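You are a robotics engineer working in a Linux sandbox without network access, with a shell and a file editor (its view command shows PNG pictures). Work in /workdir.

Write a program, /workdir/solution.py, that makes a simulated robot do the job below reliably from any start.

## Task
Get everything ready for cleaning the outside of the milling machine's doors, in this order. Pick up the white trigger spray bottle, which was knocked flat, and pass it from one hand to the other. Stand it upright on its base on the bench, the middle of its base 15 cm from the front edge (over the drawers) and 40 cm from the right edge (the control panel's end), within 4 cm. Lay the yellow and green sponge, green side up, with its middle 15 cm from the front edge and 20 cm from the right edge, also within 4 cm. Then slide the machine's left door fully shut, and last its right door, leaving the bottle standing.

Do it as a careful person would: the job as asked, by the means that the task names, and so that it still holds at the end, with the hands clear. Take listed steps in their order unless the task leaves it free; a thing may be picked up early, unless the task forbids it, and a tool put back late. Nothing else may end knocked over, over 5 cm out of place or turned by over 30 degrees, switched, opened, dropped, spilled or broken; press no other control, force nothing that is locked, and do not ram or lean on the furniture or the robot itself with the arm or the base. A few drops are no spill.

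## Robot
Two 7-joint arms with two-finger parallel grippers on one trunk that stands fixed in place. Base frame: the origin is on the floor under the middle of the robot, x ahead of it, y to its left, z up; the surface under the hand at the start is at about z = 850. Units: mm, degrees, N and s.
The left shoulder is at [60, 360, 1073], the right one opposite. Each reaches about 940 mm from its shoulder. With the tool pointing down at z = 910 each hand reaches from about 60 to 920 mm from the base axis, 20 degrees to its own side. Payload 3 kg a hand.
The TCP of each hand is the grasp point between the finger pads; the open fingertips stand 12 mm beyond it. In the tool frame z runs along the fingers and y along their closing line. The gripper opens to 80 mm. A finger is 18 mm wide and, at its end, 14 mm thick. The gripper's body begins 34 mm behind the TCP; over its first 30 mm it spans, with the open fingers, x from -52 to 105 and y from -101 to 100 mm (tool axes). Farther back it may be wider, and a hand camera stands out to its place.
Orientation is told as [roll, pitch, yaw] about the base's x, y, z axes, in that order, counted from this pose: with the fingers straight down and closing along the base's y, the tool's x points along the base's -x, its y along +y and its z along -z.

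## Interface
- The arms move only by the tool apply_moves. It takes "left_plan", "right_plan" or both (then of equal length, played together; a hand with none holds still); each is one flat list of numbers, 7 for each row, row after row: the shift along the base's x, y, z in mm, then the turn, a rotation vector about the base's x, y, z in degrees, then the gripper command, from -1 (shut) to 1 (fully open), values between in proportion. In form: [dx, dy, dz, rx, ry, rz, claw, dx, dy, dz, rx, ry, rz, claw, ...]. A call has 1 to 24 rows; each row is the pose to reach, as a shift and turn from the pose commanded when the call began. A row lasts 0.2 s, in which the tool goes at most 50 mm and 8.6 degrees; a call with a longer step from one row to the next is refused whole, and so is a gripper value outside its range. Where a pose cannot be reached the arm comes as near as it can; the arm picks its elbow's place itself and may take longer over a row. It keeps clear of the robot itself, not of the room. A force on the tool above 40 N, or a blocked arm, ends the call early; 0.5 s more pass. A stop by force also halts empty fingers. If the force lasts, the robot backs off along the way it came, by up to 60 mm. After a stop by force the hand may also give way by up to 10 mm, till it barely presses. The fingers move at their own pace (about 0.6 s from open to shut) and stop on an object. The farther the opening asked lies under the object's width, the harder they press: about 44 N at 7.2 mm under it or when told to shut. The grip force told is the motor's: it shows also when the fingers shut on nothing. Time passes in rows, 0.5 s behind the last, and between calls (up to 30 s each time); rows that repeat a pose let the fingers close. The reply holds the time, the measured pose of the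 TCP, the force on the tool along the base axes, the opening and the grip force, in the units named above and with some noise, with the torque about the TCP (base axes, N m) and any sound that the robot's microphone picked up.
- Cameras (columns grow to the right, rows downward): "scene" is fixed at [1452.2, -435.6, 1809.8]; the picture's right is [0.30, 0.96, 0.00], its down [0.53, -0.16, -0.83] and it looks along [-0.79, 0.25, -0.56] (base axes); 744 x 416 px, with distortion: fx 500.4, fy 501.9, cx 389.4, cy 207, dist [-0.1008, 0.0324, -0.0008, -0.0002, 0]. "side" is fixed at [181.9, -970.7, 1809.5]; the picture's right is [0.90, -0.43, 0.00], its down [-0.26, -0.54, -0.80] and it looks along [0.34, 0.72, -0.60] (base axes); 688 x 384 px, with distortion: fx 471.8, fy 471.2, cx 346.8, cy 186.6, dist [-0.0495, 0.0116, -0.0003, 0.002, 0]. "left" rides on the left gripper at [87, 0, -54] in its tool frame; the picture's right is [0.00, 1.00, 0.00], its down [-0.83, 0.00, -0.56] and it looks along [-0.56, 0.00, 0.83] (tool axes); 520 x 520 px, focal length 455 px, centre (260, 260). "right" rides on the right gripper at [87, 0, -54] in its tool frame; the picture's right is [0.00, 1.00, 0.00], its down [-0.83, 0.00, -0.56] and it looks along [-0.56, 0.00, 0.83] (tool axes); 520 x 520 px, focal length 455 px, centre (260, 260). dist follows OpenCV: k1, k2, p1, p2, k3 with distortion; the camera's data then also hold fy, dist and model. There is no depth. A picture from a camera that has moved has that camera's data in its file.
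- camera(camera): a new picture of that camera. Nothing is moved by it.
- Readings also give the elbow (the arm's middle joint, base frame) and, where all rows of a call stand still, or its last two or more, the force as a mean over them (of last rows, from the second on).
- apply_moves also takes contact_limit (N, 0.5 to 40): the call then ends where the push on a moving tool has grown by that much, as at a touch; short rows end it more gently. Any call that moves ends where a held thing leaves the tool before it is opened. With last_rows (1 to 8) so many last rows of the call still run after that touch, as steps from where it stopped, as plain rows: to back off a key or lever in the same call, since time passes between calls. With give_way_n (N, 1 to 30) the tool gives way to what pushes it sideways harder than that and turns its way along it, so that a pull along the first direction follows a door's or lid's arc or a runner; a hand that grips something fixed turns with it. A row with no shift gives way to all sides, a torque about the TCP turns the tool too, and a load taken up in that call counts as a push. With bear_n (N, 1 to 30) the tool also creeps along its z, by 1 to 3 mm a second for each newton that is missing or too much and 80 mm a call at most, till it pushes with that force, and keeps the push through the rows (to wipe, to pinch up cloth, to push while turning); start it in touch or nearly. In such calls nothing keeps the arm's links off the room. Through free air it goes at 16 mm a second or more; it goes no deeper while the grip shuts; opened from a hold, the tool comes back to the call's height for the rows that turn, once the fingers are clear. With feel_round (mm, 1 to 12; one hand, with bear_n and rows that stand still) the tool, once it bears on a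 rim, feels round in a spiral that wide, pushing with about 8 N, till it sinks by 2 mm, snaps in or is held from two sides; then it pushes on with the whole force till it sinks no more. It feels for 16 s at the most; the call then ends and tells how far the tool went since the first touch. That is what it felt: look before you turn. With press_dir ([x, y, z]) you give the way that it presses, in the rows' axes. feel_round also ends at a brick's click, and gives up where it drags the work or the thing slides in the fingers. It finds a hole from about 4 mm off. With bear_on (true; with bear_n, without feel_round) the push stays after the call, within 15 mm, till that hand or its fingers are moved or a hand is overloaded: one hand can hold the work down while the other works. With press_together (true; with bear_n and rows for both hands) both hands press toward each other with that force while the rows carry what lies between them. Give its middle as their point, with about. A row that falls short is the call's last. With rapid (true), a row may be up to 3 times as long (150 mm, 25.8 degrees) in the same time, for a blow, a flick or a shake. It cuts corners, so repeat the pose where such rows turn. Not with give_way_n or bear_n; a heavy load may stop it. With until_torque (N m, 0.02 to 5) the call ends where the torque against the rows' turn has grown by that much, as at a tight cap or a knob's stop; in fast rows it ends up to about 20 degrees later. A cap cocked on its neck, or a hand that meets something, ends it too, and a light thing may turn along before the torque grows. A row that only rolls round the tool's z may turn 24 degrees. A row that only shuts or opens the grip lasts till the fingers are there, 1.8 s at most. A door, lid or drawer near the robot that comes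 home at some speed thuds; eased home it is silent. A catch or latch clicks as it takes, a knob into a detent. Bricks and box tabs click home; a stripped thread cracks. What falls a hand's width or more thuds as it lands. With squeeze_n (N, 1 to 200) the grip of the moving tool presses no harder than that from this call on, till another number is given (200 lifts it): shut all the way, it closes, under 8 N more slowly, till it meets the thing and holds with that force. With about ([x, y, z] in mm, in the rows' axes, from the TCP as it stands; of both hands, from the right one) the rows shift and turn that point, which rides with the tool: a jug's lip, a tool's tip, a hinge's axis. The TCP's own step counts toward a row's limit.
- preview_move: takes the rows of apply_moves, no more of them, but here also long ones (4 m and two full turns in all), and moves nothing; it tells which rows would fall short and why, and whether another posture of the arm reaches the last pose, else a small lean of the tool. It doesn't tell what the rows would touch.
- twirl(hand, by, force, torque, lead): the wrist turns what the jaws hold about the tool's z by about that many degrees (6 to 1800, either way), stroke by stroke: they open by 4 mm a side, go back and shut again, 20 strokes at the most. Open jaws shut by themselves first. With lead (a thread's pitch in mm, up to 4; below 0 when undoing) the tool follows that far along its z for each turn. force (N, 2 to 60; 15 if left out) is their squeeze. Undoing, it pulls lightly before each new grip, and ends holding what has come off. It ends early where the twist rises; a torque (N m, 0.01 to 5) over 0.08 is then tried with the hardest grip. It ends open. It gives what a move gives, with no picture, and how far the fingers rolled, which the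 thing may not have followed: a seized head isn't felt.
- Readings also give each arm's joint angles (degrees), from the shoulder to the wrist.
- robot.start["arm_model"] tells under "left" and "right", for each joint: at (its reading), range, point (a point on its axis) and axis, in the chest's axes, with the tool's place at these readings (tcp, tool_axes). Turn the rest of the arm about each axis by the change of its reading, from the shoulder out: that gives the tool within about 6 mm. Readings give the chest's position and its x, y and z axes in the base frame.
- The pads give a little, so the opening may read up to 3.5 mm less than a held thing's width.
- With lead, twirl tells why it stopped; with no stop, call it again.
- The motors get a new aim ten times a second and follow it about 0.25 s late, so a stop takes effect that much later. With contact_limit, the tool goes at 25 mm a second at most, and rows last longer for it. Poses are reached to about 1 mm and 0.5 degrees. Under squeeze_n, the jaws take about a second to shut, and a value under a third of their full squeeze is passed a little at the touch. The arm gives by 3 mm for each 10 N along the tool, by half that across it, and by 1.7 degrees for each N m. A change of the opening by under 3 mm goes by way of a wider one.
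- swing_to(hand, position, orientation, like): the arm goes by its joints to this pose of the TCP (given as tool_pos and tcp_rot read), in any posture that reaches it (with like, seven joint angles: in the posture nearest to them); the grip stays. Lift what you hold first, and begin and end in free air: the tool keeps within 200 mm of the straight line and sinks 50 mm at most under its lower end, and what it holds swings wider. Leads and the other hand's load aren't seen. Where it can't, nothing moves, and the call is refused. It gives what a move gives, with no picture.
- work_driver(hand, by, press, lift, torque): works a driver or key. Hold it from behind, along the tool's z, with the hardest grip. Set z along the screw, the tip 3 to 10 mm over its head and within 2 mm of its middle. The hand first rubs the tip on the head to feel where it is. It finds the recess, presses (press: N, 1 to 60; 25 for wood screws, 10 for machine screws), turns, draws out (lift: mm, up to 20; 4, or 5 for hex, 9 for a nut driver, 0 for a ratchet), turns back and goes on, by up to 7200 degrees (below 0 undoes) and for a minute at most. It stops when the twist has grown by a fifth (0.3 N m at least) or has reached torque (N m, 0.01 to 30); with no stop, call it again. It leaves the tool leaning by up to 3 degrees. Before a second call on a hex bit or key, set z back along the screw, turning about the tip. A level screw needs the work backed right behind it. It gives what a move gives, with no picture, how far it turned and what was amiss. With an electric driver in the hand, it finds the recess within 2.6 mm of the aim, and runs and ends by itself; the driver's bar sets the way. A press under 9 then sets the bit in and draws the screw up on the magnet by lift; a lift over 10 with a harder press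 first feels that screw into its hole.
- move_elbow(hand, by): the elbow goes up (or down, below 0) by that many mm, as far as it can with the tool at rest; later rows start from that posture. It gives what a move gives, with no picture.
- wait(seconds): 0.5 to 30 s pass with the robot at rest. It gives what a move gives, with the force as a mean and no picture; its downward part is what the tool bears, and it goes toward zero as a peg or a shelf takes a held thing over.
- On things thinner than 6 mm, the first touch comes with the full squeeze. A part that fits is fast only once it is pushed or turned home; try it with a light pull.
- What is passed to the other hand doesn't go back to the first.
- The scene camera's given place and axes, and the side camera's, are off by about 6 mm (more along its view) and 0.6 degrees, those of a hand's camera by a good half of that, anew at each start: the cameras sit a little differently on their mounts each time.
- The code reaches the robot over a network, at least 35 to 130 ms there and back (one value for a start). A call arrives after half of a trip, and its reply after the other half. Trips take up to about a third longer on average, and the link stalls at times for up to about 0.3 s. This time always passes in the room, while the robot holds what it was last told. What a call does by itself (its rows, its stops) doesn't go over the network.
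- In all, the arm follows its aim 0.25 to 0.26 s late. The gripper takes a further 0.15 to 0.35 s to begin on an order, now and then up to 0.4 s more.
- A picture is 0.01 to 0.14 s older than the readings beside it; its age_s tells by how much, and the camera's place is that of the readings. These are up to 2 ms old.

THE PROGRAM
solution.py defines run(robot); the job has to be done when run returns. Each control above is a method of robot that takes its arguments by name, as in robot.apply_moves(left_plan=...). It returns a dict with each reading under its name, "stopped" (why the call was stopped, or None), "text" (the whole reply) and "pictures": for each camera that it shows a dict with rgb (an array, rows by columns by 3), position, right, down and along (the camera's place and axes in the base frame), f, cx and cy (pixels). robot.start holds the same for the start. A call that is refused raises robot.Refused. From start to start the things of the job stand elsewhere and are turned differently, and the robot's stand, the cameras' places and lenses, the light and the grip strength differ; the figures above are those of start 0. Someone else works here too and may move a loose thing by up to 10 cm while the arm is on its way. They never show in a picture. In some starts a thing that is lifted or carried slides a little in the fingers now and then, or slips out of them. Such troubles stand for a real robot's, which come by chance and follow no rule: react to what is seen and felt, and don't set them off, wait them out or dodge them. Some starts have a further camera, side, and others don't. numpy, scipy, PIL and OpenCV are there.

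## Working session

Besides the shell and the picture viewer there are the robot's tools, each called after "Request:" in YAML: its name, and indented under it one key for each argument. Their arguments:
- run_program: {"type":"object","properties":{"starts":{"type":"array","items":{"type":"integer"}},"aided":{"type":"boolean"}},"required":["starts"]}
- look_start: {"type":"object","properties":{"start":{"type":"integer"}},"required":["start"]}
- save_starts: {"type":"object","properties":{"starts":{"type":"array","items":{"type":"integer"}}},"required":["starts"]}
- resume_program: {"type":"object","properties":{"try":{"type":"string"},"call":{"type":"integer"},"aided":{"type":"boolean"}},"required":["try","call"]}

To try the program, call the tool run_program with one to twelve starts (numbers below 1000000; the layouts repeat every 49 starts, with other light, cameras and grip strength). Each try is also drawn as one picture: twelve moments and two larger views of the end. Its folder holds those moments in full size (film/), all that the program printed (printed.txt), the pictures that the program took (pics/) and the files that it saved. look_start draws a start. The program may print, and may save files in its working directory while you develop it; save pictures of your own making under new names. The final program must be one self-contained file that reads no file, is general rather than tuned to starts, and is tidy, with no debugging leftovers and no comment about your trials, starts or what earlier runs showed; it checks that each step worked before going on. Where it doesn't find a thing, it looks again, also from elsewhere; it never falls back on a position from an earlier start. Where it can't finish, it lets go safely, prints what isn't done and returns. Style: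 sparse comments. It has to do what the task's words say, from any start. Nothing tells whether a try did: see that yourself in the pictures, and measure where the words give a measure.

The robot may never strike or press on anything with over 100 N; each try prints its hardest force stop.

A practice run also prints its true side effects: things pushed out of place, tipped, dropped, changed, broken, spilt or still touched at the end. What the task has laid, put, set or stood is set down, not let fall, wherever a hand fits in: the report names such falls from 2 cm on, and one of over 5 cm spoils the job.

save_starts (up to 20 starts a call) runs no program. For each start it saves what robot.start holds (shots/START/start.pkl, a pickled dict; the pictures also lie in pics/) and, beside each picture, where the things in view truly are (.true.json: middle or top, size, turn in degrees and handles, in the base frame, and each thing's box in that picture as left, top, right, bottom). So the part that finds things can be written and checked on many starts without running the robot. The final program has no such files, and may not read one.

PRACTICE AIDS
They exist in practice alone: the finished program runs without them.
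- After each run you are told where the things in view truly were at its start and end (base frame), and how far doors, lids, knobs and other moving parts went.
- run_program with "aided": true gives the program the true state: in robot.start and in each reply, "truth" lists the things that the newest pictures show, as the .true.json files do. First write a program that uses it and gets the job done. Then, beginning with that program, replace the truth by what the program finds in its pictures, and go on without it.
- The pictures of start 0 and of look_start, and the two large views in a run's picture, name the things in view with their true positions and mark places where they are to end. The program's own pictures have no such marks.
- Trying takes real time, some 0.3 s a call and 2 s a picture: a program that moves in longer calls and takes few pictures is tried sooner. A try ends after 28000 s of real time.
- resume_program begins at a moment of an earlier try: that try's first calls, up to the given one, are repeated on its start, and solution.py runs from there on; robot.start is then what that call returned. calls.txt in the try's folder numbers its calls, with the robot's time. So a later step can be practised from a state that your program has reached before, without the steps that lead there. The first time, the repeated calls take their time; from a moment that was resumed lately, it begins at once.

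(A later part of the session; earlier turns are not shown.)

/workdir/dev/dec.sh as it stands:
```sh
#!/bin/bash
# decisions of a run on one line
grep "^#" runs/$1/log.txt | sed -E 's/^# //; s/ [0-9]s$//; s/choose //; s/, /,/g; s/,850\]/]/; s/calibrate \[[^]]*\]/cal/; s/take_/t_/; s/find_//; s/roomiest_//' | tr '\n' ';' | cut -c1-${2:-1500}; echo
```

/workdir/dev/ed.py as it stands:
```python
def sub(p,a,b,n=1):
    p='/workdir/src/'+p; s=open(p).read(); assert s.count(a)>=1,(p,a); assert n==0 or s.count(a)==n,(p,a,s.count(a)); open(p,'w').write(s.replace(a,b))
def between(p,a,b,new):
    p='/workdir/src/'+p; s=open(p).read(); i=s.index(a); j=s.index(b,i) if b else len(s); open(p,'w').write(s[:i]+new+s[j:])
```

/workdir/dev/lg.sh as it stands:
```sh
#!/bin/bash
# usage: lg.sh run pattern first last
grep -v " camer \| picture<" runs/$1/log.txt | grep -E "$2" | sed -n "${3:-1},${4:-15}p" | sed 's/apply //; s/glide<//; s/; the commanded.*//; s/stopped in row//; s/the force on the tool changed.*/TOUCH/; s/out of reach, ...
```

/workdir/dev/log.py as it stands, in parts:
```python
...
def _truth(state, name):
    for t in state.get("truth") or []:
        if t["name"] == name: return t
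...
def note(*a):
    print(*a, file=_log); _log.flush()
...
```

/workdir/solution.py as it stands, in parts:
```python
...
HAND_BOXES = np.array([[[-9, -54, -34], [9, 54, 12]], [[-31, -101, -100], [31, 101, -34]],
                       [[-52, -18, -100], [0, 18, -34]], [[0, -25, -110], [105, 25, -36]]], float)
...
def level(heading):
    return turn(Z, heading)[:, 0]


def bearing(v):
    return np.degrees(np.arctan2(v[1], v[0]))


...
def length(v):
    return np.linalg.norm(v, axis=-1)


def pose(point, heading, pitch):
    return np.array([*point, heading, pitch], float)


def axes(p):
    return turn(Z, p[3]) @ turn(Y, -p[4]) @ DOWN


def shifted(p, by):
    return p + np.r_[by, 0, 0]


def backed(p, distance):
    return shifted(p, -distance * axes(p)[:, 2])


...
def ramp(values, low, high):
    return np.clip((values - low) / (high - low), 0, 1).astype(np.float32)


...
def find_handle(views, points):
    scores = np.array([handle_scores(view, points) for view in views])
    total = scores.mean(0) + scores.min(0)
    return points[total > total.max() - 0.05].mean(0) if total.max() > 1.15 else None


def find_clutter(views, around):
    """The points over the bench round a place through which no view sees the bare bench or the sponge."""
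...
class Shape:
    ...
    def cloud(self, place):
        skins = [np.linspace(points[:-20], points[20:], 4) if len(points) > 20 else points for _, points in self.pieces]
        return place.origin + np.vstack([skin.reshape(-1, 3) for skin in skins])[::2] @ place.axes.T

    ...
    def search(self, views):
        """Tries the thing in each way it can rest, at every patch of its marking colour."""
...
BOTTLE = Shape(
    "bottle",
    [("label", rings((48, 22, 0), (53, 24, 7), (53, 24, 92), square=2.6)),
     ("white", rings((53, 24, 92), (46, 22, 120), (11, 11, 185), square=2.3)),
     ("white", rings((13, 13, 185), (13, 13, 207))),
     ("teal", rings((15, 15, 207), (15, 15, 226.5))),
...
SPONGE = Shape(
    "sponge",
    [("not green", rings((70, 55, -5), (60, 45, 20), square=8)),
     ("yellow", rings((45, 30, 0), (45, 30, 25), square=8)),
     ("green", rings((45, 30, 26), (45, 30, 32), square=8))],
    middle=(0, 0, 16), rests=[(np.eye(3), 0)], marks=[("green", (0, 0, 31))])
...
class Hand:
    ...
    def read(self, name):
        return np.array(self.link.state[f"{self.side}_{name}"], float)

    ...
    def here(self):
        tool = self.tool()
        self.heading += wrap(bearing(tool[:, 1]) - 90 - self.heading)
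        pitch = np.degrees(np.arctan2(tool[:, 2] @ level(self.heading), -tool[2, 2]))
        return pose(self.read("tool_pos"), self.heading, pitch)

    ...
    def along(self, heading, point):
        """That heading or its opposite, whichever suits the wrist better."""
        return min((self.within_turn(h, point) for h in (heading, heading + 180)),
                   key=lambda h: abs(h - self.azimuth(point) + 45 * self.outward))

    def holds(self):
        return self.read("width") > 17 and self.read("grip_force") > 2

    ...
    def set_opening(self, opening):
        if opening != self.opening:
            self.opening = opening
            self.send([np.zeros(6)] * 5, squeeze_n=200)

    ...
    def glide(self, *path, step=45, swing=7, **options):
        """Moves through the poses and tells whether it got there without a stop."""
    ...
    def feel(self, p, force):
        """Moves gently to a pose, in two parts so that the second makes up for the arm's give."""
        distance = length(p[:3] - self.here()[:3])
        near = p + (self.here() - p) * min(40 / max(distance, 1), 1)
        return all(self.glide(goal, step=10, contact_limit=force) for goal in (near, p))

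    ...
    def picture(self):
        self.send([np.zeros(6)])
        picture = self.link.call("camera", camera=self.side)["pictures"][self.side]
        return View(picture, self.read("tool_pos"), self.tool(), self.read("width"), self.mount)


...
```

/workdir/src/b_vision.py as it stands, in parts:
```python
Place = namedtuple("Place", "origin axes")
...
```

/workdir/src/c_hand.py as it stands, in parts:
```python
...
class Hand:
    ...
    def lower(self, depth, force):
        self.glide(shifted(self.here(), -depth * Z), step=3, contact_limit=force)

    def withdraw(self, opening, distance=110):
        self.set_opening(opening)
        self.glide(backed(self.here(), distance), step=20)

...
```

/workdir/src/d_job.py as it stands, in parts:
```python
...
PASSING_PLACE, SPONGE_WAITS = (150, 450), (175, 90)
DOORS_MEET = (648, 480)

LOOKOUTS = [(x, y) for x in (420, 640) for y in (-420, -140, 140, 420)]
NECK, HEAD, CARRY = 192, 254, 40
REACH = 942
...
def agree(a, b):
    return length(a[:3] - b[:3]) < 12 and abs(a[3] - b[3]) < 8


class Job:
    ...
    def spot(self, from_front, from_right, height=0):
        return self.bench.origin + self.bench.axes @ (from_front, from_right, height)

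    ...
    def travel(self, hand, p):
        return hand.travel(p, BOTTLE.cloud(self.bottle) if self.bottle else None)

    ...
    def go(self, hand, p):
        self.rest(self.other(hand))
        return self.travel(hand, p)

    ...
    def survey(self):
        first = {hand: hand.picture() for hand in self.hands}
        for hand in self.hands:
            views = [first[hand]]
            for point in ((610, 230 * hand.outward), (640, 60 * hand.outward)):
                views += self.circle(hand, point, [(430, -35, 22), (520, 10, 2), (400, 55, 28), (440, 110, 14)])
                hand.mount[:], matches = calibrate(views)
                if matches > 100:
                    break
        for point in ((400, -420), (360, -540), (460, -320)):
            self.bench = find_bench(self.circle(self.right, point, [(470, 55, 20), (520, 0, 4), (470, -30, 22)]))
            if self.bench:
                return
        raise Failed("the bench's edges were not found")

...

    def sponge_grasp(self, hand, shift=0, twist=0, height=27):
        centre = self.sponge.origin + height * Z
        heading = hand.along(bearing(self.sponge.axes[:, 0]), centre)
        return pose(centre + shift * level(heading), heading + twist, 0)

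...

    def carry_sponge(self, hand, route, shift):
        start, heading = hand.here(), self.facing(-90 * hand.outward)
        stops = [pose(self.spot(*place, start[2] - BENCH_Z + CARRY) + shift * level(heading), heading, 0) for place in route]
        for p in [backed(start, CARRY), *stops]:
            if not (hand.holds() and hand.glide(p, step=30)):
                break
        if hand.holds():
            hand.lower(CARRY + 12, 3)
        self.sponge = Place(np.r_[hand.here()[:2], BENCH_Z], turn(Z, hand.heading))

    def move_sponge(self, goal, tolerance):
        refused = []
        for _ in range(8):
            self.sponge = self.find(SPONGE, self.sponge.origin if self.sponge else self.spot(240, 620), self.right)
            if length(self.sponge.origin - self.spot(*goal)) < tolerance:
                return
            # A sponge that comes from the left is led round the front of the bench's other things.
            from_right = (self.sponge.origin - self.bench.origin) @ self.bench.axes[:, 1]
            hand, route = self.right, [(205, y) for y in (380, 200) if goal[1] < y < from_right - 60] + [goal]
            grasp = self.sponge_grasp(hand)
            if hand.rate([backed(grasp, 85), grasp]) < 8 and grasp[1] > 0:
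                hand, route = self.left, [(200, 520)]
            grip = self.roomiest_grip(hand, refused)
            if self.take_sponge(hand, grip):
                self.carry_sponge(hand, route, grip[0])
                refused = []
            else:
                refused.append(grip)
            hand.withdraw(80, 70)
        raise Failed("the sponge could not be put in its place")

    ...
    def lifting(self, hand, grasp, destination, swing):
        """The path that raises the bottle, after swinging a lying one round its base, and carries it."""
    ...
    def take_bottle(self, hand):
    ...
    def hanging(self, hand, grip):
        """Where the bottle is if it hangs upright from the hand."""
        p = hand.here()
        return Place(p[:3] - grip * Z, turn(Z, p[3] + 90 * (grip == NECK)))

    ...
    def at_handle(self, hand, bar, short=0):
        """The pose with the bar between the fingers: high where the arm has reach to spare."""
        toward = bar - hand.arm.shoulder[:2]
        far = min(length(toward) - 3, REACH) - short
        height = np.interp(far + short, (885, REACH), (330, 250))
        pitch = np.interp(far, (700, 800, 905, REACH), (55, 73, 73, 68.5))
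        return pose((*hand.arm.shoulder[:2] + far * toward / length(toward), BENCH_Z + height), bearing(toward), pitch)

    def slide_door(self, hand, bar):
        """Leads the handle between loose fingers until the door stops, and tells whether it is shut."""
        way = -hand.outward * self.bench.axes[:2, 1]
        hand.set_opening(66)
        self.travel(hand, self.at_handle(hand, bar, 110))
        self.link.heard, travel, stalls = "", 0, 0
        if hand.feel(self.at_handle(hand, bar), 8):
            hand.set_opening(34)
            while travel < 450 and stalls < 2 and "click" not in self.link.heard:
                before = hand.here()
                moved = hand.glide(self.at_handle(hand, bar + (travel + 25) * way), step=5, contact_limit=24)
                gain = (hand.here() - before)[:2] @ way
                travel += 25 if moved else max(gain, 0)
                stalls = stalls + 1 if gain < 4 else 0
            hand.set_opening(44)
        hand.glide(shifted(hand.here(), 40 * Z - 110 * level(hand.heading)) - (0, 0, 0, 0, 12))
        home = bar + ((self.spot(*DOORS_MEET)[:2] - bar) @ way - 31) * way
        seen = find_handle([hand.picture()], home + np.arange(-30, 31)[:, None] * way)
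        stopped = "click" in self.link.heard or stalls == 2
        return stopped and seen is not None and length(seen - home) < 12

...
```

View /workdir/dev/m1.png

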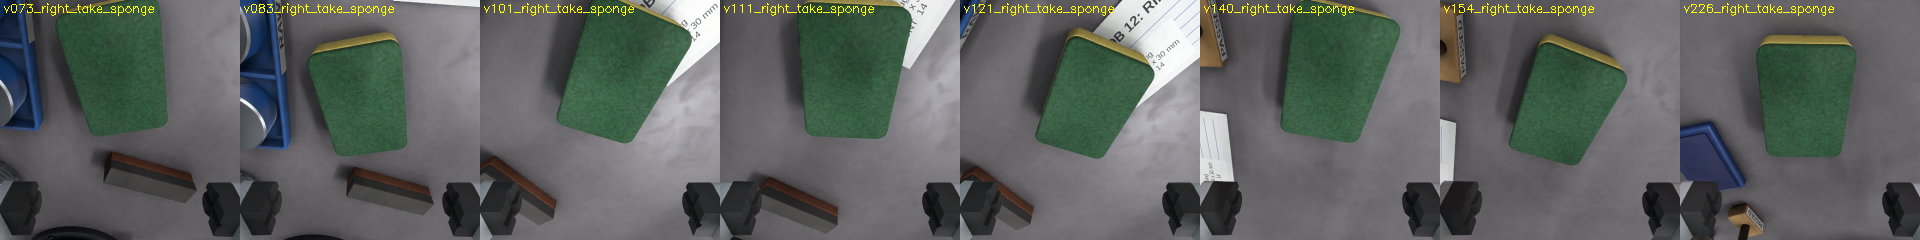

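```bash
cd /workdir/dev && cat > p.py <<'E'
from ed import *
between('d_job.py','    def sponge_grasp','    def carry_sponge','''    def sponge_grasp(self, hand, shift=0, twist=0):
        centre = self.sponge.origin + 26 * Z
        heading = hand.along(bearing(self.sponge.axes[:, 0]), centre)
        return pose(centre + shift * level(heading), heading + twist, 0)

    def hover_over_sponge(self, hand):
        hand.set_opening(80)
        for _ in range(3):
            grasp = self.sponge_grasp(hand)
            self.go(hand, backed(grasp, 88))
            self.views.append(hand.picture())
            seen = SPONGE.search(self.views[-1:])
            if seen is None:
                return False
            self.sponge = seen
            if agree(grasp, self.sponge_grasp(hand)):
                return True
        return False

    def roomiest_grip(self, hand, refused):
        """The shift and twist of the grasp that best keeps the hand off the sponge's neighbours."""
        clutter = np.vstack([find_clutter(self.views, self.sponge.origin), BOTTLE.cloud(self.bottle)])
        clutter = clutter[(abs((clutter - self.sponge.origin) @ self.sponge.axes) > (49, 34, 200)).any(1)]

        def cost(grip):
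            grasp = self.sponge_grasp(hand, *grip)
            local = (clutter - grasp[:3]) @ axes(grasp)
            gaps = np.min([np.maximum(low - local, local - high).max(1) for low, high in HAND_BOXES], axis=0)
            repeats = sum(length(np.subtract(grip, tried)) < 17 for tried in refused)
            return length(ramp(-gaps, -6, 0)) + length(np.divide(grip, (12, 8))) + 6 * repeats

        return min(product((0, -12, 12, -24, 24), (0, -10, 10, -20, 20)), key=cost)

    def take_sponge(self, hand, grip):
        grasp = self.sponge_grasp(hand, *grip)
        hand.glide(backed(grasp, 88))
        if hand.feel(grasp, 6) or hand.here()[2] < grasp[2] + 4:
            hand.grip(13)
        return hand.holds()

''')
sub('d_job.py','''            grip = self.roomiest_grip(hand, refused)
''','''            if not self.hover_over_sponge(hand):
                continue
            grip = self.roomiest_grip(hand, refused)
''')
sub('d_job.py','length(toward) - 3, REACH','length(toward) - 5, REACH')
between('d_job.py','        way = -hand.outward','        seen = find_handle([hand.picture()]','''        way = -hand.outward * self.bench.axes[:2, 1]
        track = (self.spot(*DOORS_MEET)[:2] - bar) @ way - HANDLE_INSET
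        hand.set_opening(66)
        self.travel(hand, self.at_handle(hand, bar, 110))
        self.link.heard, travel, stalls = "", 0, 0
        if hand.feel(self.at_handle(hand, bar), 8):
            hand.set_opening(34)
            while travel < track + 40 and stalls < 2 and "click" not in self.link.heard:
                before, step = hand.here(), 5 if travel + 25 < track - 8 else 1.7
                moved = hand.glide(self.at_handle(hand, bar + (travel + 25) * way), step=step, contact_limit=24)
                gain = (hand.here() - before)[:2] @ way
                travel += 25 if moved else max(gain, 0)
                stalls = stalls + 1 if gain < 4 else 0
            hand.set_opening(48)
            hand.glide(shifted(hand.here(), np.r_[-6 * way, 0]))
        hand.glide(shifted(hand.here(), 40 * Z - 110 * level(hand.heading)) - (0, 0, 0, 0, 12), step=15)
        home = bar + track * way
''')
sub('d_job.py','DOORS_MEET = (648, 480)\n','DOORS_MEET, HANDLE_INSET = (648, 480), 31\n')
E
python3 p.py; cd /workdir; cat > dev/b.sh <<'E'
#!/bin/bash
cd /workdir; cat src/[a-d]_*.py "$@" > solution.py && python3 -c "import ast;ast.parse(open('solution.py').read())"
E
chmod +x dev/b.sh; dev/b.sh dev/log.py
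```

```text
(no output)
```

Request:
run_program:
  starts: [106,108,125,102,103,104,105,113]

```text
start 106: the program ran to its end; ended at 416 s after 256 calls; force stops 0; side effects: none; picture: runs/015_start106/film.png
truly, at the start (base frame, mm): spray bottle middle [413.0, 311.0, 877.0], turned -51.0 degrees; loading bench top [535.0, 75.0, 850.0], turned -90.0 degrees; sponge middle [592.0, -34.0, 866.0]; left sliding door middle [969.0, 491.0, 1372.0], slid to 353.0 (shut 0.0, open 353.0); right sliding door middle [969.0, -627.0, 1372.0], slid to 353.0 (shut 0.0, open 353.0)
truly, at the end (base frame, mm): spray bottle middle [376.0, -150.0, 985.0], turned 0.0 degrees; loading bench top [535.0, 75.0, 850.0], turned -90.0 degrees; sponge middle [377.0, -348.0, 866.0]; left sliding door middle [969.0, 138.0, 1372.0], slid to -0.0 (shut 0.0, open 353.0); right sliding door middle [969.0, -274.0, 1372.0], slid to -0.0 (shut 0.0, open 353.0); spray bottle trigger middle [340.0, -150.0, 1075.0], turned to -0.0 degrees (shut 0.0, open 20.0); scrap tin middle [560.0, 610.0, 880.0], turned -90.0 degrees
truly, parts that move: left sliding door slides from 0 (shut) to 353 (open) mm: 353 at the start, -0 to 353 on the way, -0 at the end; right sliding door slides from 0 (shut) to 353 (open) mm: 353 at the start, -0 to 353 on the way, -0 at the end; chuck lever turns from 0 (shut) to 100 (open) degrees: 90.2 at the start, 90.2 to 90.2 on the way, 90.2 at the end; right chuck jaw slides from 0 (shut) to 10 (open) mm: 7.9 at the start, 7.9 to 7.9 on the way, 7.9 at the end; left chuck jaw slides from 0 (shut) to 10 (open) mm: 7.9 at the start, 7.9 to 7.9 on the way, 7.9 at the end; rear chuck jaw slides from 0 (shut) to 10 (open) mm: 7.9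 at the start, 7.9 to 7.9 on the way, 7.9 at the end; spray bottle trigger turns from 0 (shut) to 20 (open) degrees: -0 at the start, -0 to -0 on the way, -0 at the end; air valve lever turns from 0 (shut) to 90 (open) degrees: 90 at the start, 90 to 90 on the way, 90 at the end

start 108: the program ran to its end; ended at 400 s after 256 calls; force stops 0; side effects: none; picture: runs/015_start108/film.png
truly, at the start (base frame, mm): spray bottle middle [413.0, 361.0, 877.0], turned -51.0 degrees; loading bench top [535.0, 125.0, 850.0], turned -90.0 degrees; sponge middle [449.0, 185.0, 866.0]; left sliding door middle [969.0, 541.0, 1372.0], slid to 353.0 (shut 0.0, open 353.0); right sliding door middle [969.0, -577.0, 1372.0], slid to 353.0 (shut 0.0, open 353.0)
truly, at the end (base frame, mm): spray bottle middle [373.0, -97.0, 985.0], turned 0.0 degrees; loading bench top [535.0, 125.0, 850.0], turned -90.0 degrees; sponge middle [376.0, -298.0, 866.0]; left sliding door middle [969.0, 188.0, 1372.0], slid to -0.0 (shut 0.0, open 353.0); right sliding door middle [969.0, -224.0, 1372.0], slid to -0.0 (shut 0.0, open 353.0); left chuck jaw middle [618.0, 398.0, 911.0], slid to 7.9 (shut 0.0, open 10.0)
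truly, parts that move: left sliding door slides from 0 (shut) to 353 (open) mm: 353 at the start, -0 to 353 on the way, -0 at the end; right sliding door slides from 0 (shut) to 353 (open) mm: 353 at the start, -0 to 353 on the way, -0 at the end; chuck lever turns from 0 (shut) to 100 (open) degrees: 90.2 at the start, 90.2 to 90.2 on the way, 90.2 at the end; right chuck jaw slides from 0 (shut) to 10 (open) mm: 7.9 at the start, 7.9 to 7.9 on the way, 7.9 at the end; rear chuck jaw slides from 0 (shut) to 10 (open) mm: 7.9 at the start, 7.9 to 7.9 on the way, 7.9 at the end; left chuck jaw slides from 0 (shut) to 10 (open) mm: 7.9 at the start, 7.9 to 7.9 on the way, 7.9 at the end; spray bottle trigger turns from 0 (shut) to 20 (open) degrees: -0 at the start, -0 to -0 on the way, -0 at the end; air valve lever turns from 0 (shut) to 90 (open) degrees: 90 at the start, 90 to 90 on the way, 90 at the end

start 125: the program ran to its end; ended at 438 s after 258 calls; force stops 0; side effects: none; picture: runs/015_start125/film.png
truly, at the start (base frame, mm): spray bottle middle [413.0, 311.0, 877.0], turned -51.0 degrees; loading bench top [535.0, 75.0, 850.0], turned -90.0 degrees; sponge middle [602.0, -21.0, 866.0]; left sliding door middle [969.0, 491.0, 1372.0], slid to 353.0 (shut 0.0, open 353.0); right sliding door middle [969.0, -626.0, 1372.0], slid to 353.0 (shut 0.0, open 353.0)
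truly, at the end (base frame, mm): spray bottle middle [373.0, -147.0, 985.0], turned 0.0 degrees; loading bench top [535.0, 75.0, 850.0], turned -90.0 degrees; sponge middle [378.0, -349.0, 866.0]; left sliding door middle [969.0, 138.0, 1372.0], slid to -0.0 (shut 0.0, open 353.0); right sliding door middle [969.0, -273.0, 1372.0], slid to -0.0 (shut 0.0, open 353.0); spray bottle trigger middle [336.0, -147.0, 1075.0], turned to -0.0 degrees (shut 0.0, open 20.0); scrap tin middle [560.0, 610.0, 880.0], turned -90.0 degrees
truly, parts that move: left sliding door slides from 0 (shut) to 353 (open) mm: 353 at the start, -0 to 353 on the way, -0 at the end; right sliding door slides from 0 (shut) to 353 (open) mm: 353 at the start, -0 to 353 on the way, -0 at the end; chuck lever turns from 0 (shut) to 100 (open) degrees: 90.2 at the start, 90.2 to 90.2 on the way, 90.2 at the end; right chuck jaw slides from 0 (shut) to 10 (open) mm: 7.9 at the start, 7.9 to 7.9 on the way, 7.9 at the end; left chuck jaw slides from 0 (shut) to 10 (open) mm: 7.9 at the start, 7.9 to 7.9 on the way, 7.9 at the end; rear chuck jaw slides from 0 (shut) to 10 (open) mm: 7.9 at the start, 7.9 to 7.9 on the way, 7.9 at the end; spray bottle trigger turns from 0 (shut) to 20 (open) degrees: -0 at the start, -0 to -0 on the way, -0 at the end; air valve lever turns from 0 (shut) to 90 (open) degrees: 90 at the start, 90 to 90 on the way, 90 at the end

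start 102: the program ran to its end; ended at 461 s after 291 calls; force stops 0; side effects: none; picture: runs/015_start102/film.png
truly, at the start (base frame, mm): spray bottle middle [413.0, 311.0, 877.0], turned -51.0 degrees; loading bench top [535.0, 75.0, 850.0], turned -90.0 degrees; sponge middle [481.0, -22.0, 866.0]; left sliding door middle [969.0, 491.0, 1372.0], slid to 353.0 (shut 0.0, open 353.0); right sliding door middle [969.0, -626.0, 1372.0], slid to 353.0 (shut 0.0, open 353.0)
truly, at the end (base frame, mm): spray bottle middle [372.0, -146.0, 985.0], turned 0.0 degrees; loading bench top [535.0, 75.0, 850.0], turned -90.0 degrees; sponge middle [378.0, -345.0, 866.0]; left sliding door middle [969.0, 138.0, 1372.0], slid to 0.0 (shut 0.0, open 353.0); right sliding door middle [969.0, -273.0, 1372.0], slid to -0.0 (shut 0.0, open 353.0); spray bottle trigger middle [336.0, -147.0, 1075.0], turned to -0.0 degrees (shut 0.0, open 20.0); scrap tin middle [560.0, 610.0, 880.0], turned -90.0 degrees
truly, parts that move: left sliding door slides from 0 (shut) to 353 (open) mm: 353 at the start, -0 to 353 on the way, 0 at the end; right sliding door slides from 0 (shut) to 353 (open) mm: 353 at the start, -0 to 353 on the way, -0 at the end; chuck lever turns from 0 (shut) to 100 (open) degrees: 90.2 at the start, 90.2 to 90.2 on the way, 90.2 at the end; right chuck jaw slides from 0 (shut) to 10 (open) mm: 7.9 at the start, 7.9 to 7.9 on the way, 7.9 at the end; left chuck jaw slides from 0 (shut) to 10 (open) mm: 7.9 at the start, 7.9 to 7.9 on the way, 7.9 at the end; rear chuck jaw slides from 0 (shut) to 10 (open) mm: 7.9 at the start, 7.9 to 7.9 on the way, 7.9 at the end; spray bottle trigger turns from 0 (shut) to 20 (open)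 degrees: -0 at the start, -0 to -0 on the way, -0 at the end; air valve lever turns from 0 (shut) to 90 (open) degrees: 90 at the start, 90 to 90 on the way, 90 at the end

start 103: the program ran to its end; ended at 410 s after 253 calls; force stops 0; side effects: none; picture: runs/015_start103/film.png
truly, at the start (base frame, mm): spray bottle middle [413.0, 411.0, 877.0], turned -51.0 degrees; loading bench top [535.0, 175.0, 850.0], turned -90.0 degrees; sponge middle [464.0, 74.0, 866.0]; left sliding door middle [969.0, 591.0, 1372.0], slid to 353.0 (shut 0.0, open 353.0); right sliding door middle [969.0, -526.0, 1372.0], slid to 353.0 (shut 0.0, open 353.0)
truly, at the end (base frame, mm): spray bottle middle [375.0, -49.0, 985.0], turned 0.0 degrees; loading bench top [535.0, 175.0, 850.0], turned -90.0 degrees; sponge middle [378.0, -247.0, 866.0]; left sliding door middle [969.0, 238.0, 1372.0], slid to 0.0 (shut 0.0, open 353.0); right sliding door middle [969.0, -173.0, 1372.0], slid to -0.0 (shut 0.0, open 353.0); left chuck jaw middle [618.0, 448.0, 911.0], slid to 7.9 (shut 0.0, open 10.0); chuck lever middle [539.0, 351.0, 896.0], turned to 90.2 degrees (shut 0.0, open 100.0); round aluminium slug middle [640.0, 410.0, 917.0], turned -87.0 degrees
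truly, parts that move: left sliding door slides from 0 (shut) to 353 (open) mm: 353 at the start, 0 to 353 on the way, 0 at the end; right sliding door slides from 0 (shut) to 353 (open) mm: 353 at the start, -0 to 353 on the way, -0 at the end; chuck lever turns from 0 (shut) to 100 (open) degrees: 90.2 at the start, 90.2 to 90.2 on the way, 90.2 at the end; right chuck jaw slides from 0 (shut) to 10 (open) mm: 7.9 at the start, 7.9 to 7.9 on the way, 7.9 at the end; rear chuck jaw slides from 0 (shut) to 10 (open) mm: 7.9 at the start, 7.9 to 7.9 on the way, 7.9 at the end; left chuck jaw slides from 0 (shut) to 10 (open) mm: 7.9 at the start, 7.9 to 7.9 on the way, 7.9 at the end; spray bottle trigger turns from 0 (shut) to 20 (open) degrees: -0 at the start, -0 to -0 on the way, -0 at the end; vise switch turns from 0 (shut) to 90 (open) degrees: 0 at the start, 0 to 0 on the way, 0 at the end

start 104: the program ran to its end; ended at 391 s after 254 calls; force stops 0; side effects: none; picture: runs/015_start104/film.png
truly, at the start (base frame, mm): spray bottle middle [413.0, 361.0, 877.0], turned -51.0 degrees; loading bench top [535.0, 125.0, 850.0], turned -90.0 degrees; sponge middle [520.0, 53.0, 866.0]; left sliding door middle [969.0, 541.0, 1372.0], slid to 353.0 (shut 0.0, open 353.0); right sliding door middle [969.0, -576.0, 1372.0], slid to 353.0 (shut 0.0, open 353.0)
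truly, at the end (base frame, mm): spray bottle middle [372.0, -97.0, 985.0], turned 0.0 degrees; loading bench top [535.0, 125.0, 850.0], turned -90.0 degrees; sponge middle [376.0, -297.0, 866.0]; left sliding door middle [969.0, 188.0, 1372.0], slid to 0.0 (shut 0.0, open 353.0); right sliding door middle [969.0, -223.0, 1372.0], slid to -0.0 (shut 0.0, open 353.0); left chuck jaw middle [618.0, 398.0, 911.0], slid to 7.9 (shut 0.0, open 10.0)
truly, parts that move: left sliding door slides from 0 (shut) to 353 (open) mm: 353 at the start, -0 to 353 on the way, 0 at the end; right sliding door slides from 0 (shut) to 353 (open) mm: 353 at the start, -0 to 353 on the way, -0 at the end; chuck lever turns from 0 (shut) to 100 (open) degrees: 90.2 at the start, 90.2 to 90.2 on the way, 90.2 at the end; right chuck jaw slides from 0 (shut) to 10 (open) mm: 7.9 at the start, 7.9 to 7.9 on the way, 7.9 at the end; rear chuck jaw slides from 0 (shut) to 10 (open) mm: 7.9 at the start, 7.9 to 7.9 on the way, 7.9 at the end; left chuck jaw slides from 0 (shut) to 10 (open) mm: 7.9 at the start, 7.9 to 7.9 on the way, 7.9 at the end; air valve lever turns from 0 (shut) to 90 (open) degrees: 90 at the start, 90 to 90 on the way, 90 at the end; gauge plunger knob slides from 0 (shut) to 15 (open) mm: -0 at the start, -0 to -0 on the way, -0 at the end

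start 105: the program ran to its end; ended at 412 s after 256 calls; force stops 0; side effects: none; picture: runs/015_start105/film.png
truly, at the start (base frame, mm): spray bottle middle [413.0, 361.0, 877.0], turned -51.0 degrees; loading bench top [535.0, 125.0, 850.0], turned -90.0 degrees; sponge middle [532.0, 33.0, 866.0]; left sliding door middle [969.0, 541.0, 1372.0], slid to 353.0 (shut 0.0, open 353.0); right sliding door middle [969.0, -576.0, 1372.0], slid to 353.0 (shut 0.0, open 353.0)
truly, at the end (base frame, mm): spray bottle middle [376.0, -97.0, 985.0], turned 0.0 degrees; loading bench top [535.0, 125.0, 850.0], turned -90.0 degrees; sponge middle [375.0, -298.0, 866.0]; left sliding door middle [969.0, 188.0, 1372.0], slid to -0.0 (shut 0.0, open 353.0); right sliding door middle [969.0, -223.0, 1372.0], slid to -0.0 (shut 0.0, open 353.0); left chuck jaw middle [618.0, 398.0, 911.0], slid to 7.9 (shut 0.0, open 10.0)
truly, parts that move: left sliding door slides from 0 (shut) to 353 (open) mm: 353 at the start, -0 to 353 on the way, -0 at the end; right sliding door slides from 0 (shut) to 353 (open) mm: 353 at the start, -0 to 353 on the way, -0 at the end; chuck lever turns from 0 (shut) to 100 (open) degrees: 90.2 at the start, 90.2 to 90.2 on the way, 90.2 at the end; right chuck jaw slides from 0 (shut) to 10 (open) mm: 7.9 at the start, 7.9 to 7.9 on the way, 7.9 at the end; rear chuck jaw slides from 0 (shut) to 10 (open) mm: 7.9 at the start, 7.9 to 7.9 on the way, 7.9 at the end; left chuck jaw slides from 0 (shut) to 10 (open) mm: 7.9 at the start, 7.9 to 7.9 on the way, 7.9 at the end; spray bottle trigger turns from 0 (shut) to 20 (open) degrees: -0 at the start, -0 to -0 on the way, -0 at the end; air valve lever turns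 from 0 (shut) to 90 (open) degrees: 90 at the start, 90 to 90 on the way, 90 at the end

start 113: the program ran to its end; ended at 399 s after 250 calls; force stops 0; side effects: none; picture: runs/015_start113/film.png
truly, at the start (base frame, mm): spray bottle middle [413.0, 311.0, 877.0], turned -51.0 degrees; loading bench top [535.0, 75.0, 850.0], turned -90.0 degrees; sponge middle [429.0, -16.0, 866.0]; left sliding door middle [969.0, 491.0, 1372.0], slid to 353.0 (shut 0.0, open 353.0); right sliding door middle [969.0, -626.0, 1372.0], slid to 353.0 (shut 0.0, open 353.0)
truly, at the end (base frame, mm): spray bottle middle [378.0, -150.0, 985.0], turned 0.0 degrees; loading bench top [535.0, 75.0, 850.0], turned -90.0 degrees; sponge middle [376.0, -348.0, 866.0]; left sliding door middle [969.0, 138.0, 1372.0], slid to 0.0 (shut 0.0, open 353.0); right sliding door middle [969.0, -273.0, 1372.0], slid to -0.0 (shut 0.0, open 353.0); spray bottle trigger middle [341.0, -150.0, 1075.0], turned to -0.0 degrees (shut 0.0, open 20.0); scrap tin middle [560.0, 610.0, 880.0], turned -90.0 degrees
truly, parts that move: left sliding door slides from 0 (shut) to 353 (open) mm: 353 at the start, -0 to 353 on the way, 0 at the end; right sliding door slides from 0 (shut) to 353 (open) mm: 353 at the start, -0 to 353 on the way, -0 at the end; chuck lever turns from 0 (shut) to 100 (open) degrees: 90.2 at the start, 90.2 to 90.2 on the way, 90.2 at the end; right chuck jaw slides from 0 (shut) to 10 (open) mm: 7.9 at the start, 7.9 to 7.9 on the way, 7.9 at the end; left chuck jaw slides from 0 (shut) to 10 (open) mm: 7.9 at the start, 7.9 to 7.9 on the way, 7.9 at the end; rear chuck jaw slides from 0 (shut) to 10 (open) mm: 7.9 at the start, 7.9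 to 7.9 on the way, 7.9 at the end; spray bottle trigger turns from 0 (shut) to 20 (open) degrees: -0 at the start, -0 to -0 on the way, -0 at the end; air valve lever turns from 0 (shut) to 90 (open) degrees: 90 at the start, 90 to 90 on the way, 90 at the end
```

```bash
cd /workdir; cat > dev/odd.sh <<'E'
#!/bin/bash
# unusual events of runs
for r in runs/$1_start*; do echo "== $r $(cat $r/printed.txt | tr '\n' ' ' | cut -c1-200) grips: $(grep roomiest $r/log.txt | awk '{print $4"/"$5}' | tr '\n' ' ') plans: $(grep plan_lift $r/log.txt | awk '{print $4"/"$5}' | tr '\n' ' ')"
grep -E "^#.*(None|False)|left the tool|passed its limit|blocked|thud|short" $r/log.txt | grep -v "slide_door<.*short" | sed -E 's/q \[[^]]*\]//; s/apply //; s/glide<//; s/, /,/g; s/stopped in row//' | cut -c1-190 | head -${2:-5}; done
E
chmod +x dev/odd.sh; dev/odd.sh 015; dev/dec.sh 015_start102
```

```text
== runs/015_start102  grips: 0/0 0/0  plans: left/0 
10 11.4 travel<look<circle l [611,214,1272] F [0,0,0] w 80.0 0   left hand out of reach,approached as far as the arm can: row 7 (row 7: the arm is stretched; short by 14.0 mm
11 12.2 travel<look<circle l [612,214,1271] F [0,0,1] w 80.0 0   left hand out of reach,approached as far as the arm can: row 1 (row 1: the arm is stretched; short by 14.0 mm
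26 34.1 travel<look<circle r [613,-214,1271] F [0,0,0] w 80.0 0   right hand out of reach,approached as far as the arm can: row 7 (row 7: the arm is stretched; short by 13.0 m
27 34.9 travel<look<circle r [612,-214,1271] F [1,0,-1] w 80.0 0   right hand out of reach,approached as far as the arm can: row 1 (row 1: the arm is stretched; short by 14.0 m
# 192 slide_door False 0s
== runs/015_start103  grips: 0/0 0/0  plans: left/0 
12 12.4 travel<look<circle l [612,216,1272] F [0,0,0] w 80.0 0   left hand out of reach,approached as far as the arm can: row 7 (row 7: the arm is stretched; short by 13.0 mm
13 13.3 travel<look<circle l [612,216,1272] F [0,0,-1] w 80.0 0   left hand out of reach,approached as far as the arm can: row 1 (row 1: the arm is stretched; short by 13.0 mm
28 36.5 travel<look<circle r [612,-214,1272] F [-1,0,0] w 79.9 0   right hand out of reach,approached as far as the arm can: row 7 (row 7: the arm is stretched; short by 14.0 m
29 37.4 travel<look<circle r [612,-215,1271] F [0,0,-1] w 79.9 0   right hand out of reach,approached as far as the arm can: row 1 (row 1: the arm is stretched; short by 14.0 m
== runs/015_start104  grips: 0/0 0/0  plans: left/0 
10 11.3 travel<look<circle l [612,216,1270] F [0,1,1] w 80.1 0   left hand out of reach,approached as far as the arm can: row 7 (row 7: the arm is stretched; short by 12.0 mm
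11 12.0 travel<look<circle l [612,217,1270] F [-1,0,0] w 80.1 0   left hand out of reach,approached as far as the arm can: row 1 (row 1: the arm is stretched; short by 14.0 mm
26 34.2 travel<look<circle r [612,-215,1271] F [0,0,0] w 80.0 0   right hand out of reach,approached as far as the arm can: row 7 (row 7: the arm is stretched; short by 14.0 m
27 35.0 travel<look<circle r [612,-215,1271] F [0,0,1] w 80.0 0   right hand out of reach,approached as far as the arm can: row 1 (row 1: the arm is stretched; short by 13.0 m
== runs/015_start105  grips: 0/0 0/0  plans: left/0 
10 11.5 travel<look<circle l [612,212,1271] F [1,0,0] w 80.0 0   left hand out of reach,approached as far as the arm can: row 7 (row 7: the arm is stretched; short by 14.0 mm
11 12.3 travel<look<circle l [612,213,1271] F [1,1,0] w 80.0 0   left hand out of reach,approached as far as the arm can: row 1 (row 1: the arm is stretched; short by 14.0 mm
28 37.6 travel<look<circle r [612,-214,1270] F [-1,0,-1] w 79.9 0   right hand out of reach,approached as far as the arm can: row 7 (row 7: the arm is stretched; short by 15.0 m
29 38.5 travel<look<circle r [612,-214,1269] F [1,0,0] w 79.9 0   right hand out of reach,approached as far as the arm can: row 1 (row 1: the arm is stretched; short by 14.0 m
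== runs/015_start106  grips: 0/0 0/0  plans: left/0 
10 11.5 travel<look<circle l [613,216,1270] F [1,-1,0] w 80.3 0   left hand out of reach,approached as far as the arm can: row 7 (row 7: the arm is stretched; short by 12.0 mm
11 12.3 travel<look<circle l [612,216,1269] F [0,0,0] w 80.3 0   left hand out of reach,approached as far as the arm can: row 1 (row 1: the arm is stretched; short by 13.0 mm
26 35.1 travel<look<circle r [612,-214,1272] F [0,1,0] w 80.0 0   right hand out of reach,approached as far as the arm can: row 7 (row 7: the arm is stretched; short by 13.0 m
27 35.9 travel<look<circle r [612,-214,1272] F [0,-1,1] w 80.0 0   right hand out of reach,approached as far as the arm can: row 1 (row 1: the arm is stretched; short by 14.0 m
== runs/015_start108  grips: 0/0 0/0  plans: left/0 
10 11.5 travel<look<circle l [612,214,1271] F [0,1,0] w 80.0 0   left hand out of reach,approached as far as the arm can: row 7 (row 7: the arm is stretched; short by 14.0 mm
11 12.2 travel<look<circle l [612,214,1271] F [0,0,0] w 80.0 0   left hand out of reach,approached as far as the arm can: row 1 (row 1: the arm is stretched; short by 14.0 mm
26 34.8 travel<look<circle r [612,-215,1271] F [-1,0,0] w 79.9 0   right hand out of reach,approached as far as the arm can: row 7 (row 7: the arm is stretched; short by 14.0 m
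27 35.6 travel<look<circle r [613,-215,1271] F [-1,1,0] w 79.9 0   right hand out of reach,approached as far as the arm can: row 1 (row 1: the arm is stretched; short by 13.0 m
== runs/015_start113  grips: 0/0 0/0  plans: left/0 
10 11.1 travel<look<circle l [613,213,1270] F [0,1,1] w 79.9 0   left hand out of reach,approached as far as the arm can: row 6 (row 6: the arm is stretched; short by 12.0 mm
11 11.8 travel<look<circle l [613,213,1271] F [0,0,0] w 79.9 0   left hand out of reach,approached as far as the arm can: row 1 (row 1: the arm is stretched; short by 13.0 mm
26 34.1 travel<look<circle r [612,-212,1270] F [0,0,1] w 79.9 0   right hand out of reach,approached as far as the arm can: row 7 (row 7: the arm is stretched; short by 13.0 m
27 34.8 travel<look<circle r [612,-212,1270] F [0,0,0] w 79.9 0   right hand out of reach,approached as far as the arm can: row 1 (row 1: the arm is stretched; short by 15.0 m
== runs/015_start125  grips: 0/0 0/0  plans: left/0 
10 11.4 travel<look<circle l [612,214,1272] F [0,0,1] w 80.1 0   left hand out of reach,approached as far as the arm can: row 7 (row 7: the arm is stretched; short by 15.0 mm
11 12.4 travel<look<circle l [612,215,1271] F [0,0,1] w 80.1 0   left hand out of reach,approached as far as the arm can: row 1 (row 1: the arm is stretched; short by 14.0 mm
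28 39.1 travel<look<circle r [614,-217,1270] F [0,0,0] w 80.2 0   right hand out of reach,approached as far as the arm can: row 7 (row 7: the arm is stretched; short by 14.0 m
29 39.9 travel<look<circle r [613,-218,1270] F [0,0,1] w 80.2 0   right hand out of reach,approached as far as the arm can: row 1 (row 1: the arm is stretched; short by 13.0 m
19 cal 225;37 cal 339;46 bench [228,-547] x0 up;55 bottle [519,391,877] x129 z-141;62 sponge [481,-21] x-19 up;65 sponge [482,-21] x163 up;65 grip 0 0;69 t_sponge True;82 sponge [404,-454] x92 up;82 plan_lift left 0;88 bottle [518,395,877] x129 z-141;91 t_bottle True;107 bottle [377,-98,890] x-176 up;113 pass_bottle True;127 bottle [374,-147] x179 up;135 sponge [404,-454] x-89 up;139 sponge [405,-455] x92 up;139 grip 0 0;143 t_sponge True;154 sponge [378,-344] x90 up;167 handle [881.9,310.9];192 handle [883.4,-45.1];192 slide_door False;204 handle None;213 handle None;222 handle [877.9,-39.7];235 handle [877.9,-42.2];235 slide_door True;245 handle [884.6,-452.3];270 handle [883.0,-100.1];270 slide_door True;280 bottle [373,-147] x179 up;288 sponge [378,-345] x91 up;
```

View /workdir/runs/015_start102/film.png

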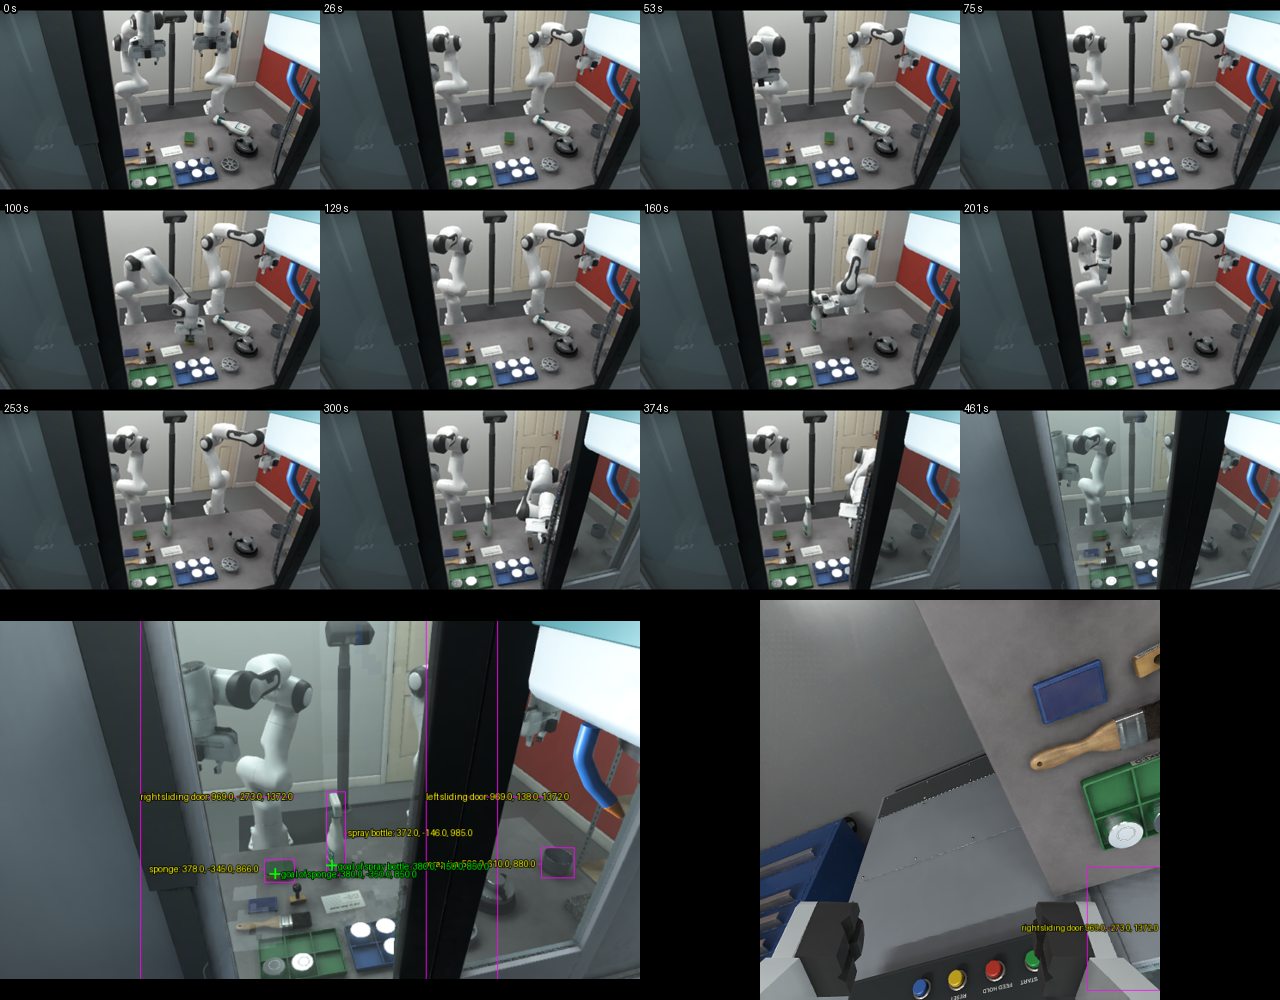

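```bash
cd /workdir && dev/lg.sh 015_start102 "slide_door" 1 100 200 | sed -E 's/q \[[^]]*\]//; s/<shut_door<<lambda>//' | sed -n '16,36p'; grep -h "find_bench" runs/015*/log.txt; grep -h "find_handle" runs/015*/log.txt | awk '{printf "%s%s ", $4,$5} NR%4==0{print ""}'; grep -c "heard: click" runs/015*/log.txt | tr '\n' ' '
```

```text
183 298.2 slide_door l [879,36,1180] F [1,10,1] w 35.1 5  
184 299.8 slide_door l [879,15,1177] F [4,10,7] w 35.6 6  
185 301.8 slide_door l [880,-12,1161] F [7,9,6] w 36.0 7  
186 306.0 slide_door l [879,-40,1144] F [15,3,6] w 35.2 2  
187 308.9 slide_door l [880,-44,1138] F [0,0,1] w 48.2 0   12 (left hand): TOUCH
188 310.5 set_opening<slide_door l [879,-45,1138] F [1,0,0] w 48.3 0  
189 311.3 slide_door l [879,-40,1138] F [0,0,0] w 48.3 0  
190 313.5 slide_door l [782,10,1177] F [1,0,-1] w 48.3 0  
# 192 slide_door False 0s
223 348.8 set_opening<slide_door l [622,68,1253] F [0,0,0] w 66.2 0  
224 351.2 travel<slide_door<shut_door l [774,9,1152] F [0,0,0] w 66.2 0  
225 354.6 feel<slide_door<shut_door l [838,-20,1152] F [0,0,0] w 66.2 0  
226 356.8 feel<slide_door<shut_door l [873,-37,1153] F [0,-1,1] w 66.2 0  
227 358.9 set_opening<slide_door l [874,-37,1152] F [0,0,-1] w 33.9 0  
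228 362.9 slide_door l [878,-42,1144] F [0,6,1] w 35.0 2   17 (left hand): TOUCH
229 365.6 slide_door l [880,-43,1143] F [4,4,1] w 35.1 2   11 (left hand): TOUCH
230 368.6 slide_door l [880,-43,1142] F [4,4,1] w 35.2 2   12 (left hand): TOUCH
231 371.0 set_opening<slide_door l [880,-43,1142] F [1,0,-1] w 48.6 0  
232 371.8 slide_door l [877,-40,1144] F [-1,0,0] w 48.6 0  
233 373.9 slide_door l [779,12,1183] F [1,0,-1] w 48.6 0  
# 235 slide_door True 0s
# 46 find_bench [228, -547, 850] x0 up 0s
# 48 find_bench [228, -448, 850] x0 up 0s
# 46 find_bench [226, -498, 850] x0 up 0s
# 48 find_bench [224, -496, 850] x-0 up 0s
# 46 find_bench [226, -548, 850] x0 up 0s
# 48 find_bench [226, -498, 850] x0 up 0s
# 46 find_bench [226, -549, 850] x-0 up 0s
# 48 find_bench [226, -548, 850] x0 up 0s
[881.9,310.9] [883.4,-45.1] None0s None0s 
[877.9,-39.7] [877.9,-42.2] [884.6,-452.3] [883.0,-100.1] 
[879.0,412.0] [879.0,58.0] [883.5,-352.5] [883.5,0.0] 
[881.0,362.0] [881.0,8.0] [882.0,-402.0] [882.0,-49.0] 
[883.7,361.8] [880.6,6.3] [882.5,-401.7] [885.6,-48.7] 
[880.8,313.5] [880.8,-43.5] [884.7,-452.3] [884.7,-100.0] 
[882.8,362.2] [882.8,6.0] [884.4,-401.4] [884.4,-48.0] 
[882.2,313.4] [880.7,-42.2] [884.0,-452.5] [885.6,-99.9] 
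[882.8,311.1] [882.8,-47.0] [881.8,-451.2] [881.8,-100.5] 
runs/015_start102/log.txt:2 runs/015_start103/log.txt:2 runs/015_start104/log.txt:2 runs/015_start105/log.txt:2 runs/015_start106/log.txt:2 runs/015_start108/log.txt:2 runs/015_start113/log.txt:2 runs/015_start125/log.txt:2 
```

```bash
cd /workdir/dev && cat > p.py <<'E'
from ed import *
sub('d_job.py','and length(seen - home) < 12','and (home - seen) @ way < 12')
sub('d_job.py','(520, 10, 2)','(490, 10, 4)')
E
python3 p.py; cat > stage.py <<'E'


# ---- practice overlay: leaves the bottle in an awkward state first
_CASES = {592: ("stand", 40, (150, 520), False), 449: ("lie", -330, (260, 560), False), 481: ("lie", -30, (200, 290), True),
          464: ("stand", -25, (130, 480), True), 520: ("lie", -270, (150, 600), True), 532: ("lie", -90, (150, 300), False),
          429: ("lie", -160, (70, 380), True), 602: ("lie", -360, (280, 480), True)}
_move = Job.move_bottle
def _staged(self):
    Job.move_bottle = _move
    kind, angle, place, passed = _CASES[int(_truth(self.link.robot.start, "sponge")["centre"][0])]
    hand = self.left
    self.take_bottle(hand); g = hand.here()
    if kind == "stand":
        for p in self.lifting(hand, g, self.spot(*place), 0): hand.glide(p, step=18, swing=5)
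        hand.glide(hand.here() + (0, 0, 0, angle, 0)); hand.lower(60, 4); self.bottle = self.hanging(hand, NECK)
    else:
        end = pose(self.spot(*place, 90), angle, 0)
        mid = pose(self.spot(130, 700, 90), -90 if angle > -180 else -250, 0)
        for p in (pose(np.r_[g[:2], 940], g[3], 0), pose(self.spot(130, 800, 90), -110, 0), mid, end): hand.glide(p, step=18, swing=5)
        hand.lower(62, 4); self.bottle = Place(np.r_[end[:2], 877] - 170 * level(angle), np.c_[level(angle - 90), -Z, level(angle)])
    hand.withdraw(48)
    self.receiver = self.right if passed else None
    note("# staged", kind, angle, passed)
Job.move_bottle = _staged
Job.shut_door = lambda self, hand: None
Job.check_bench = lambda self: None
E
cd ..; dev/b.sh dev/log.py dev/stage.py
```

```text
(no output)
```

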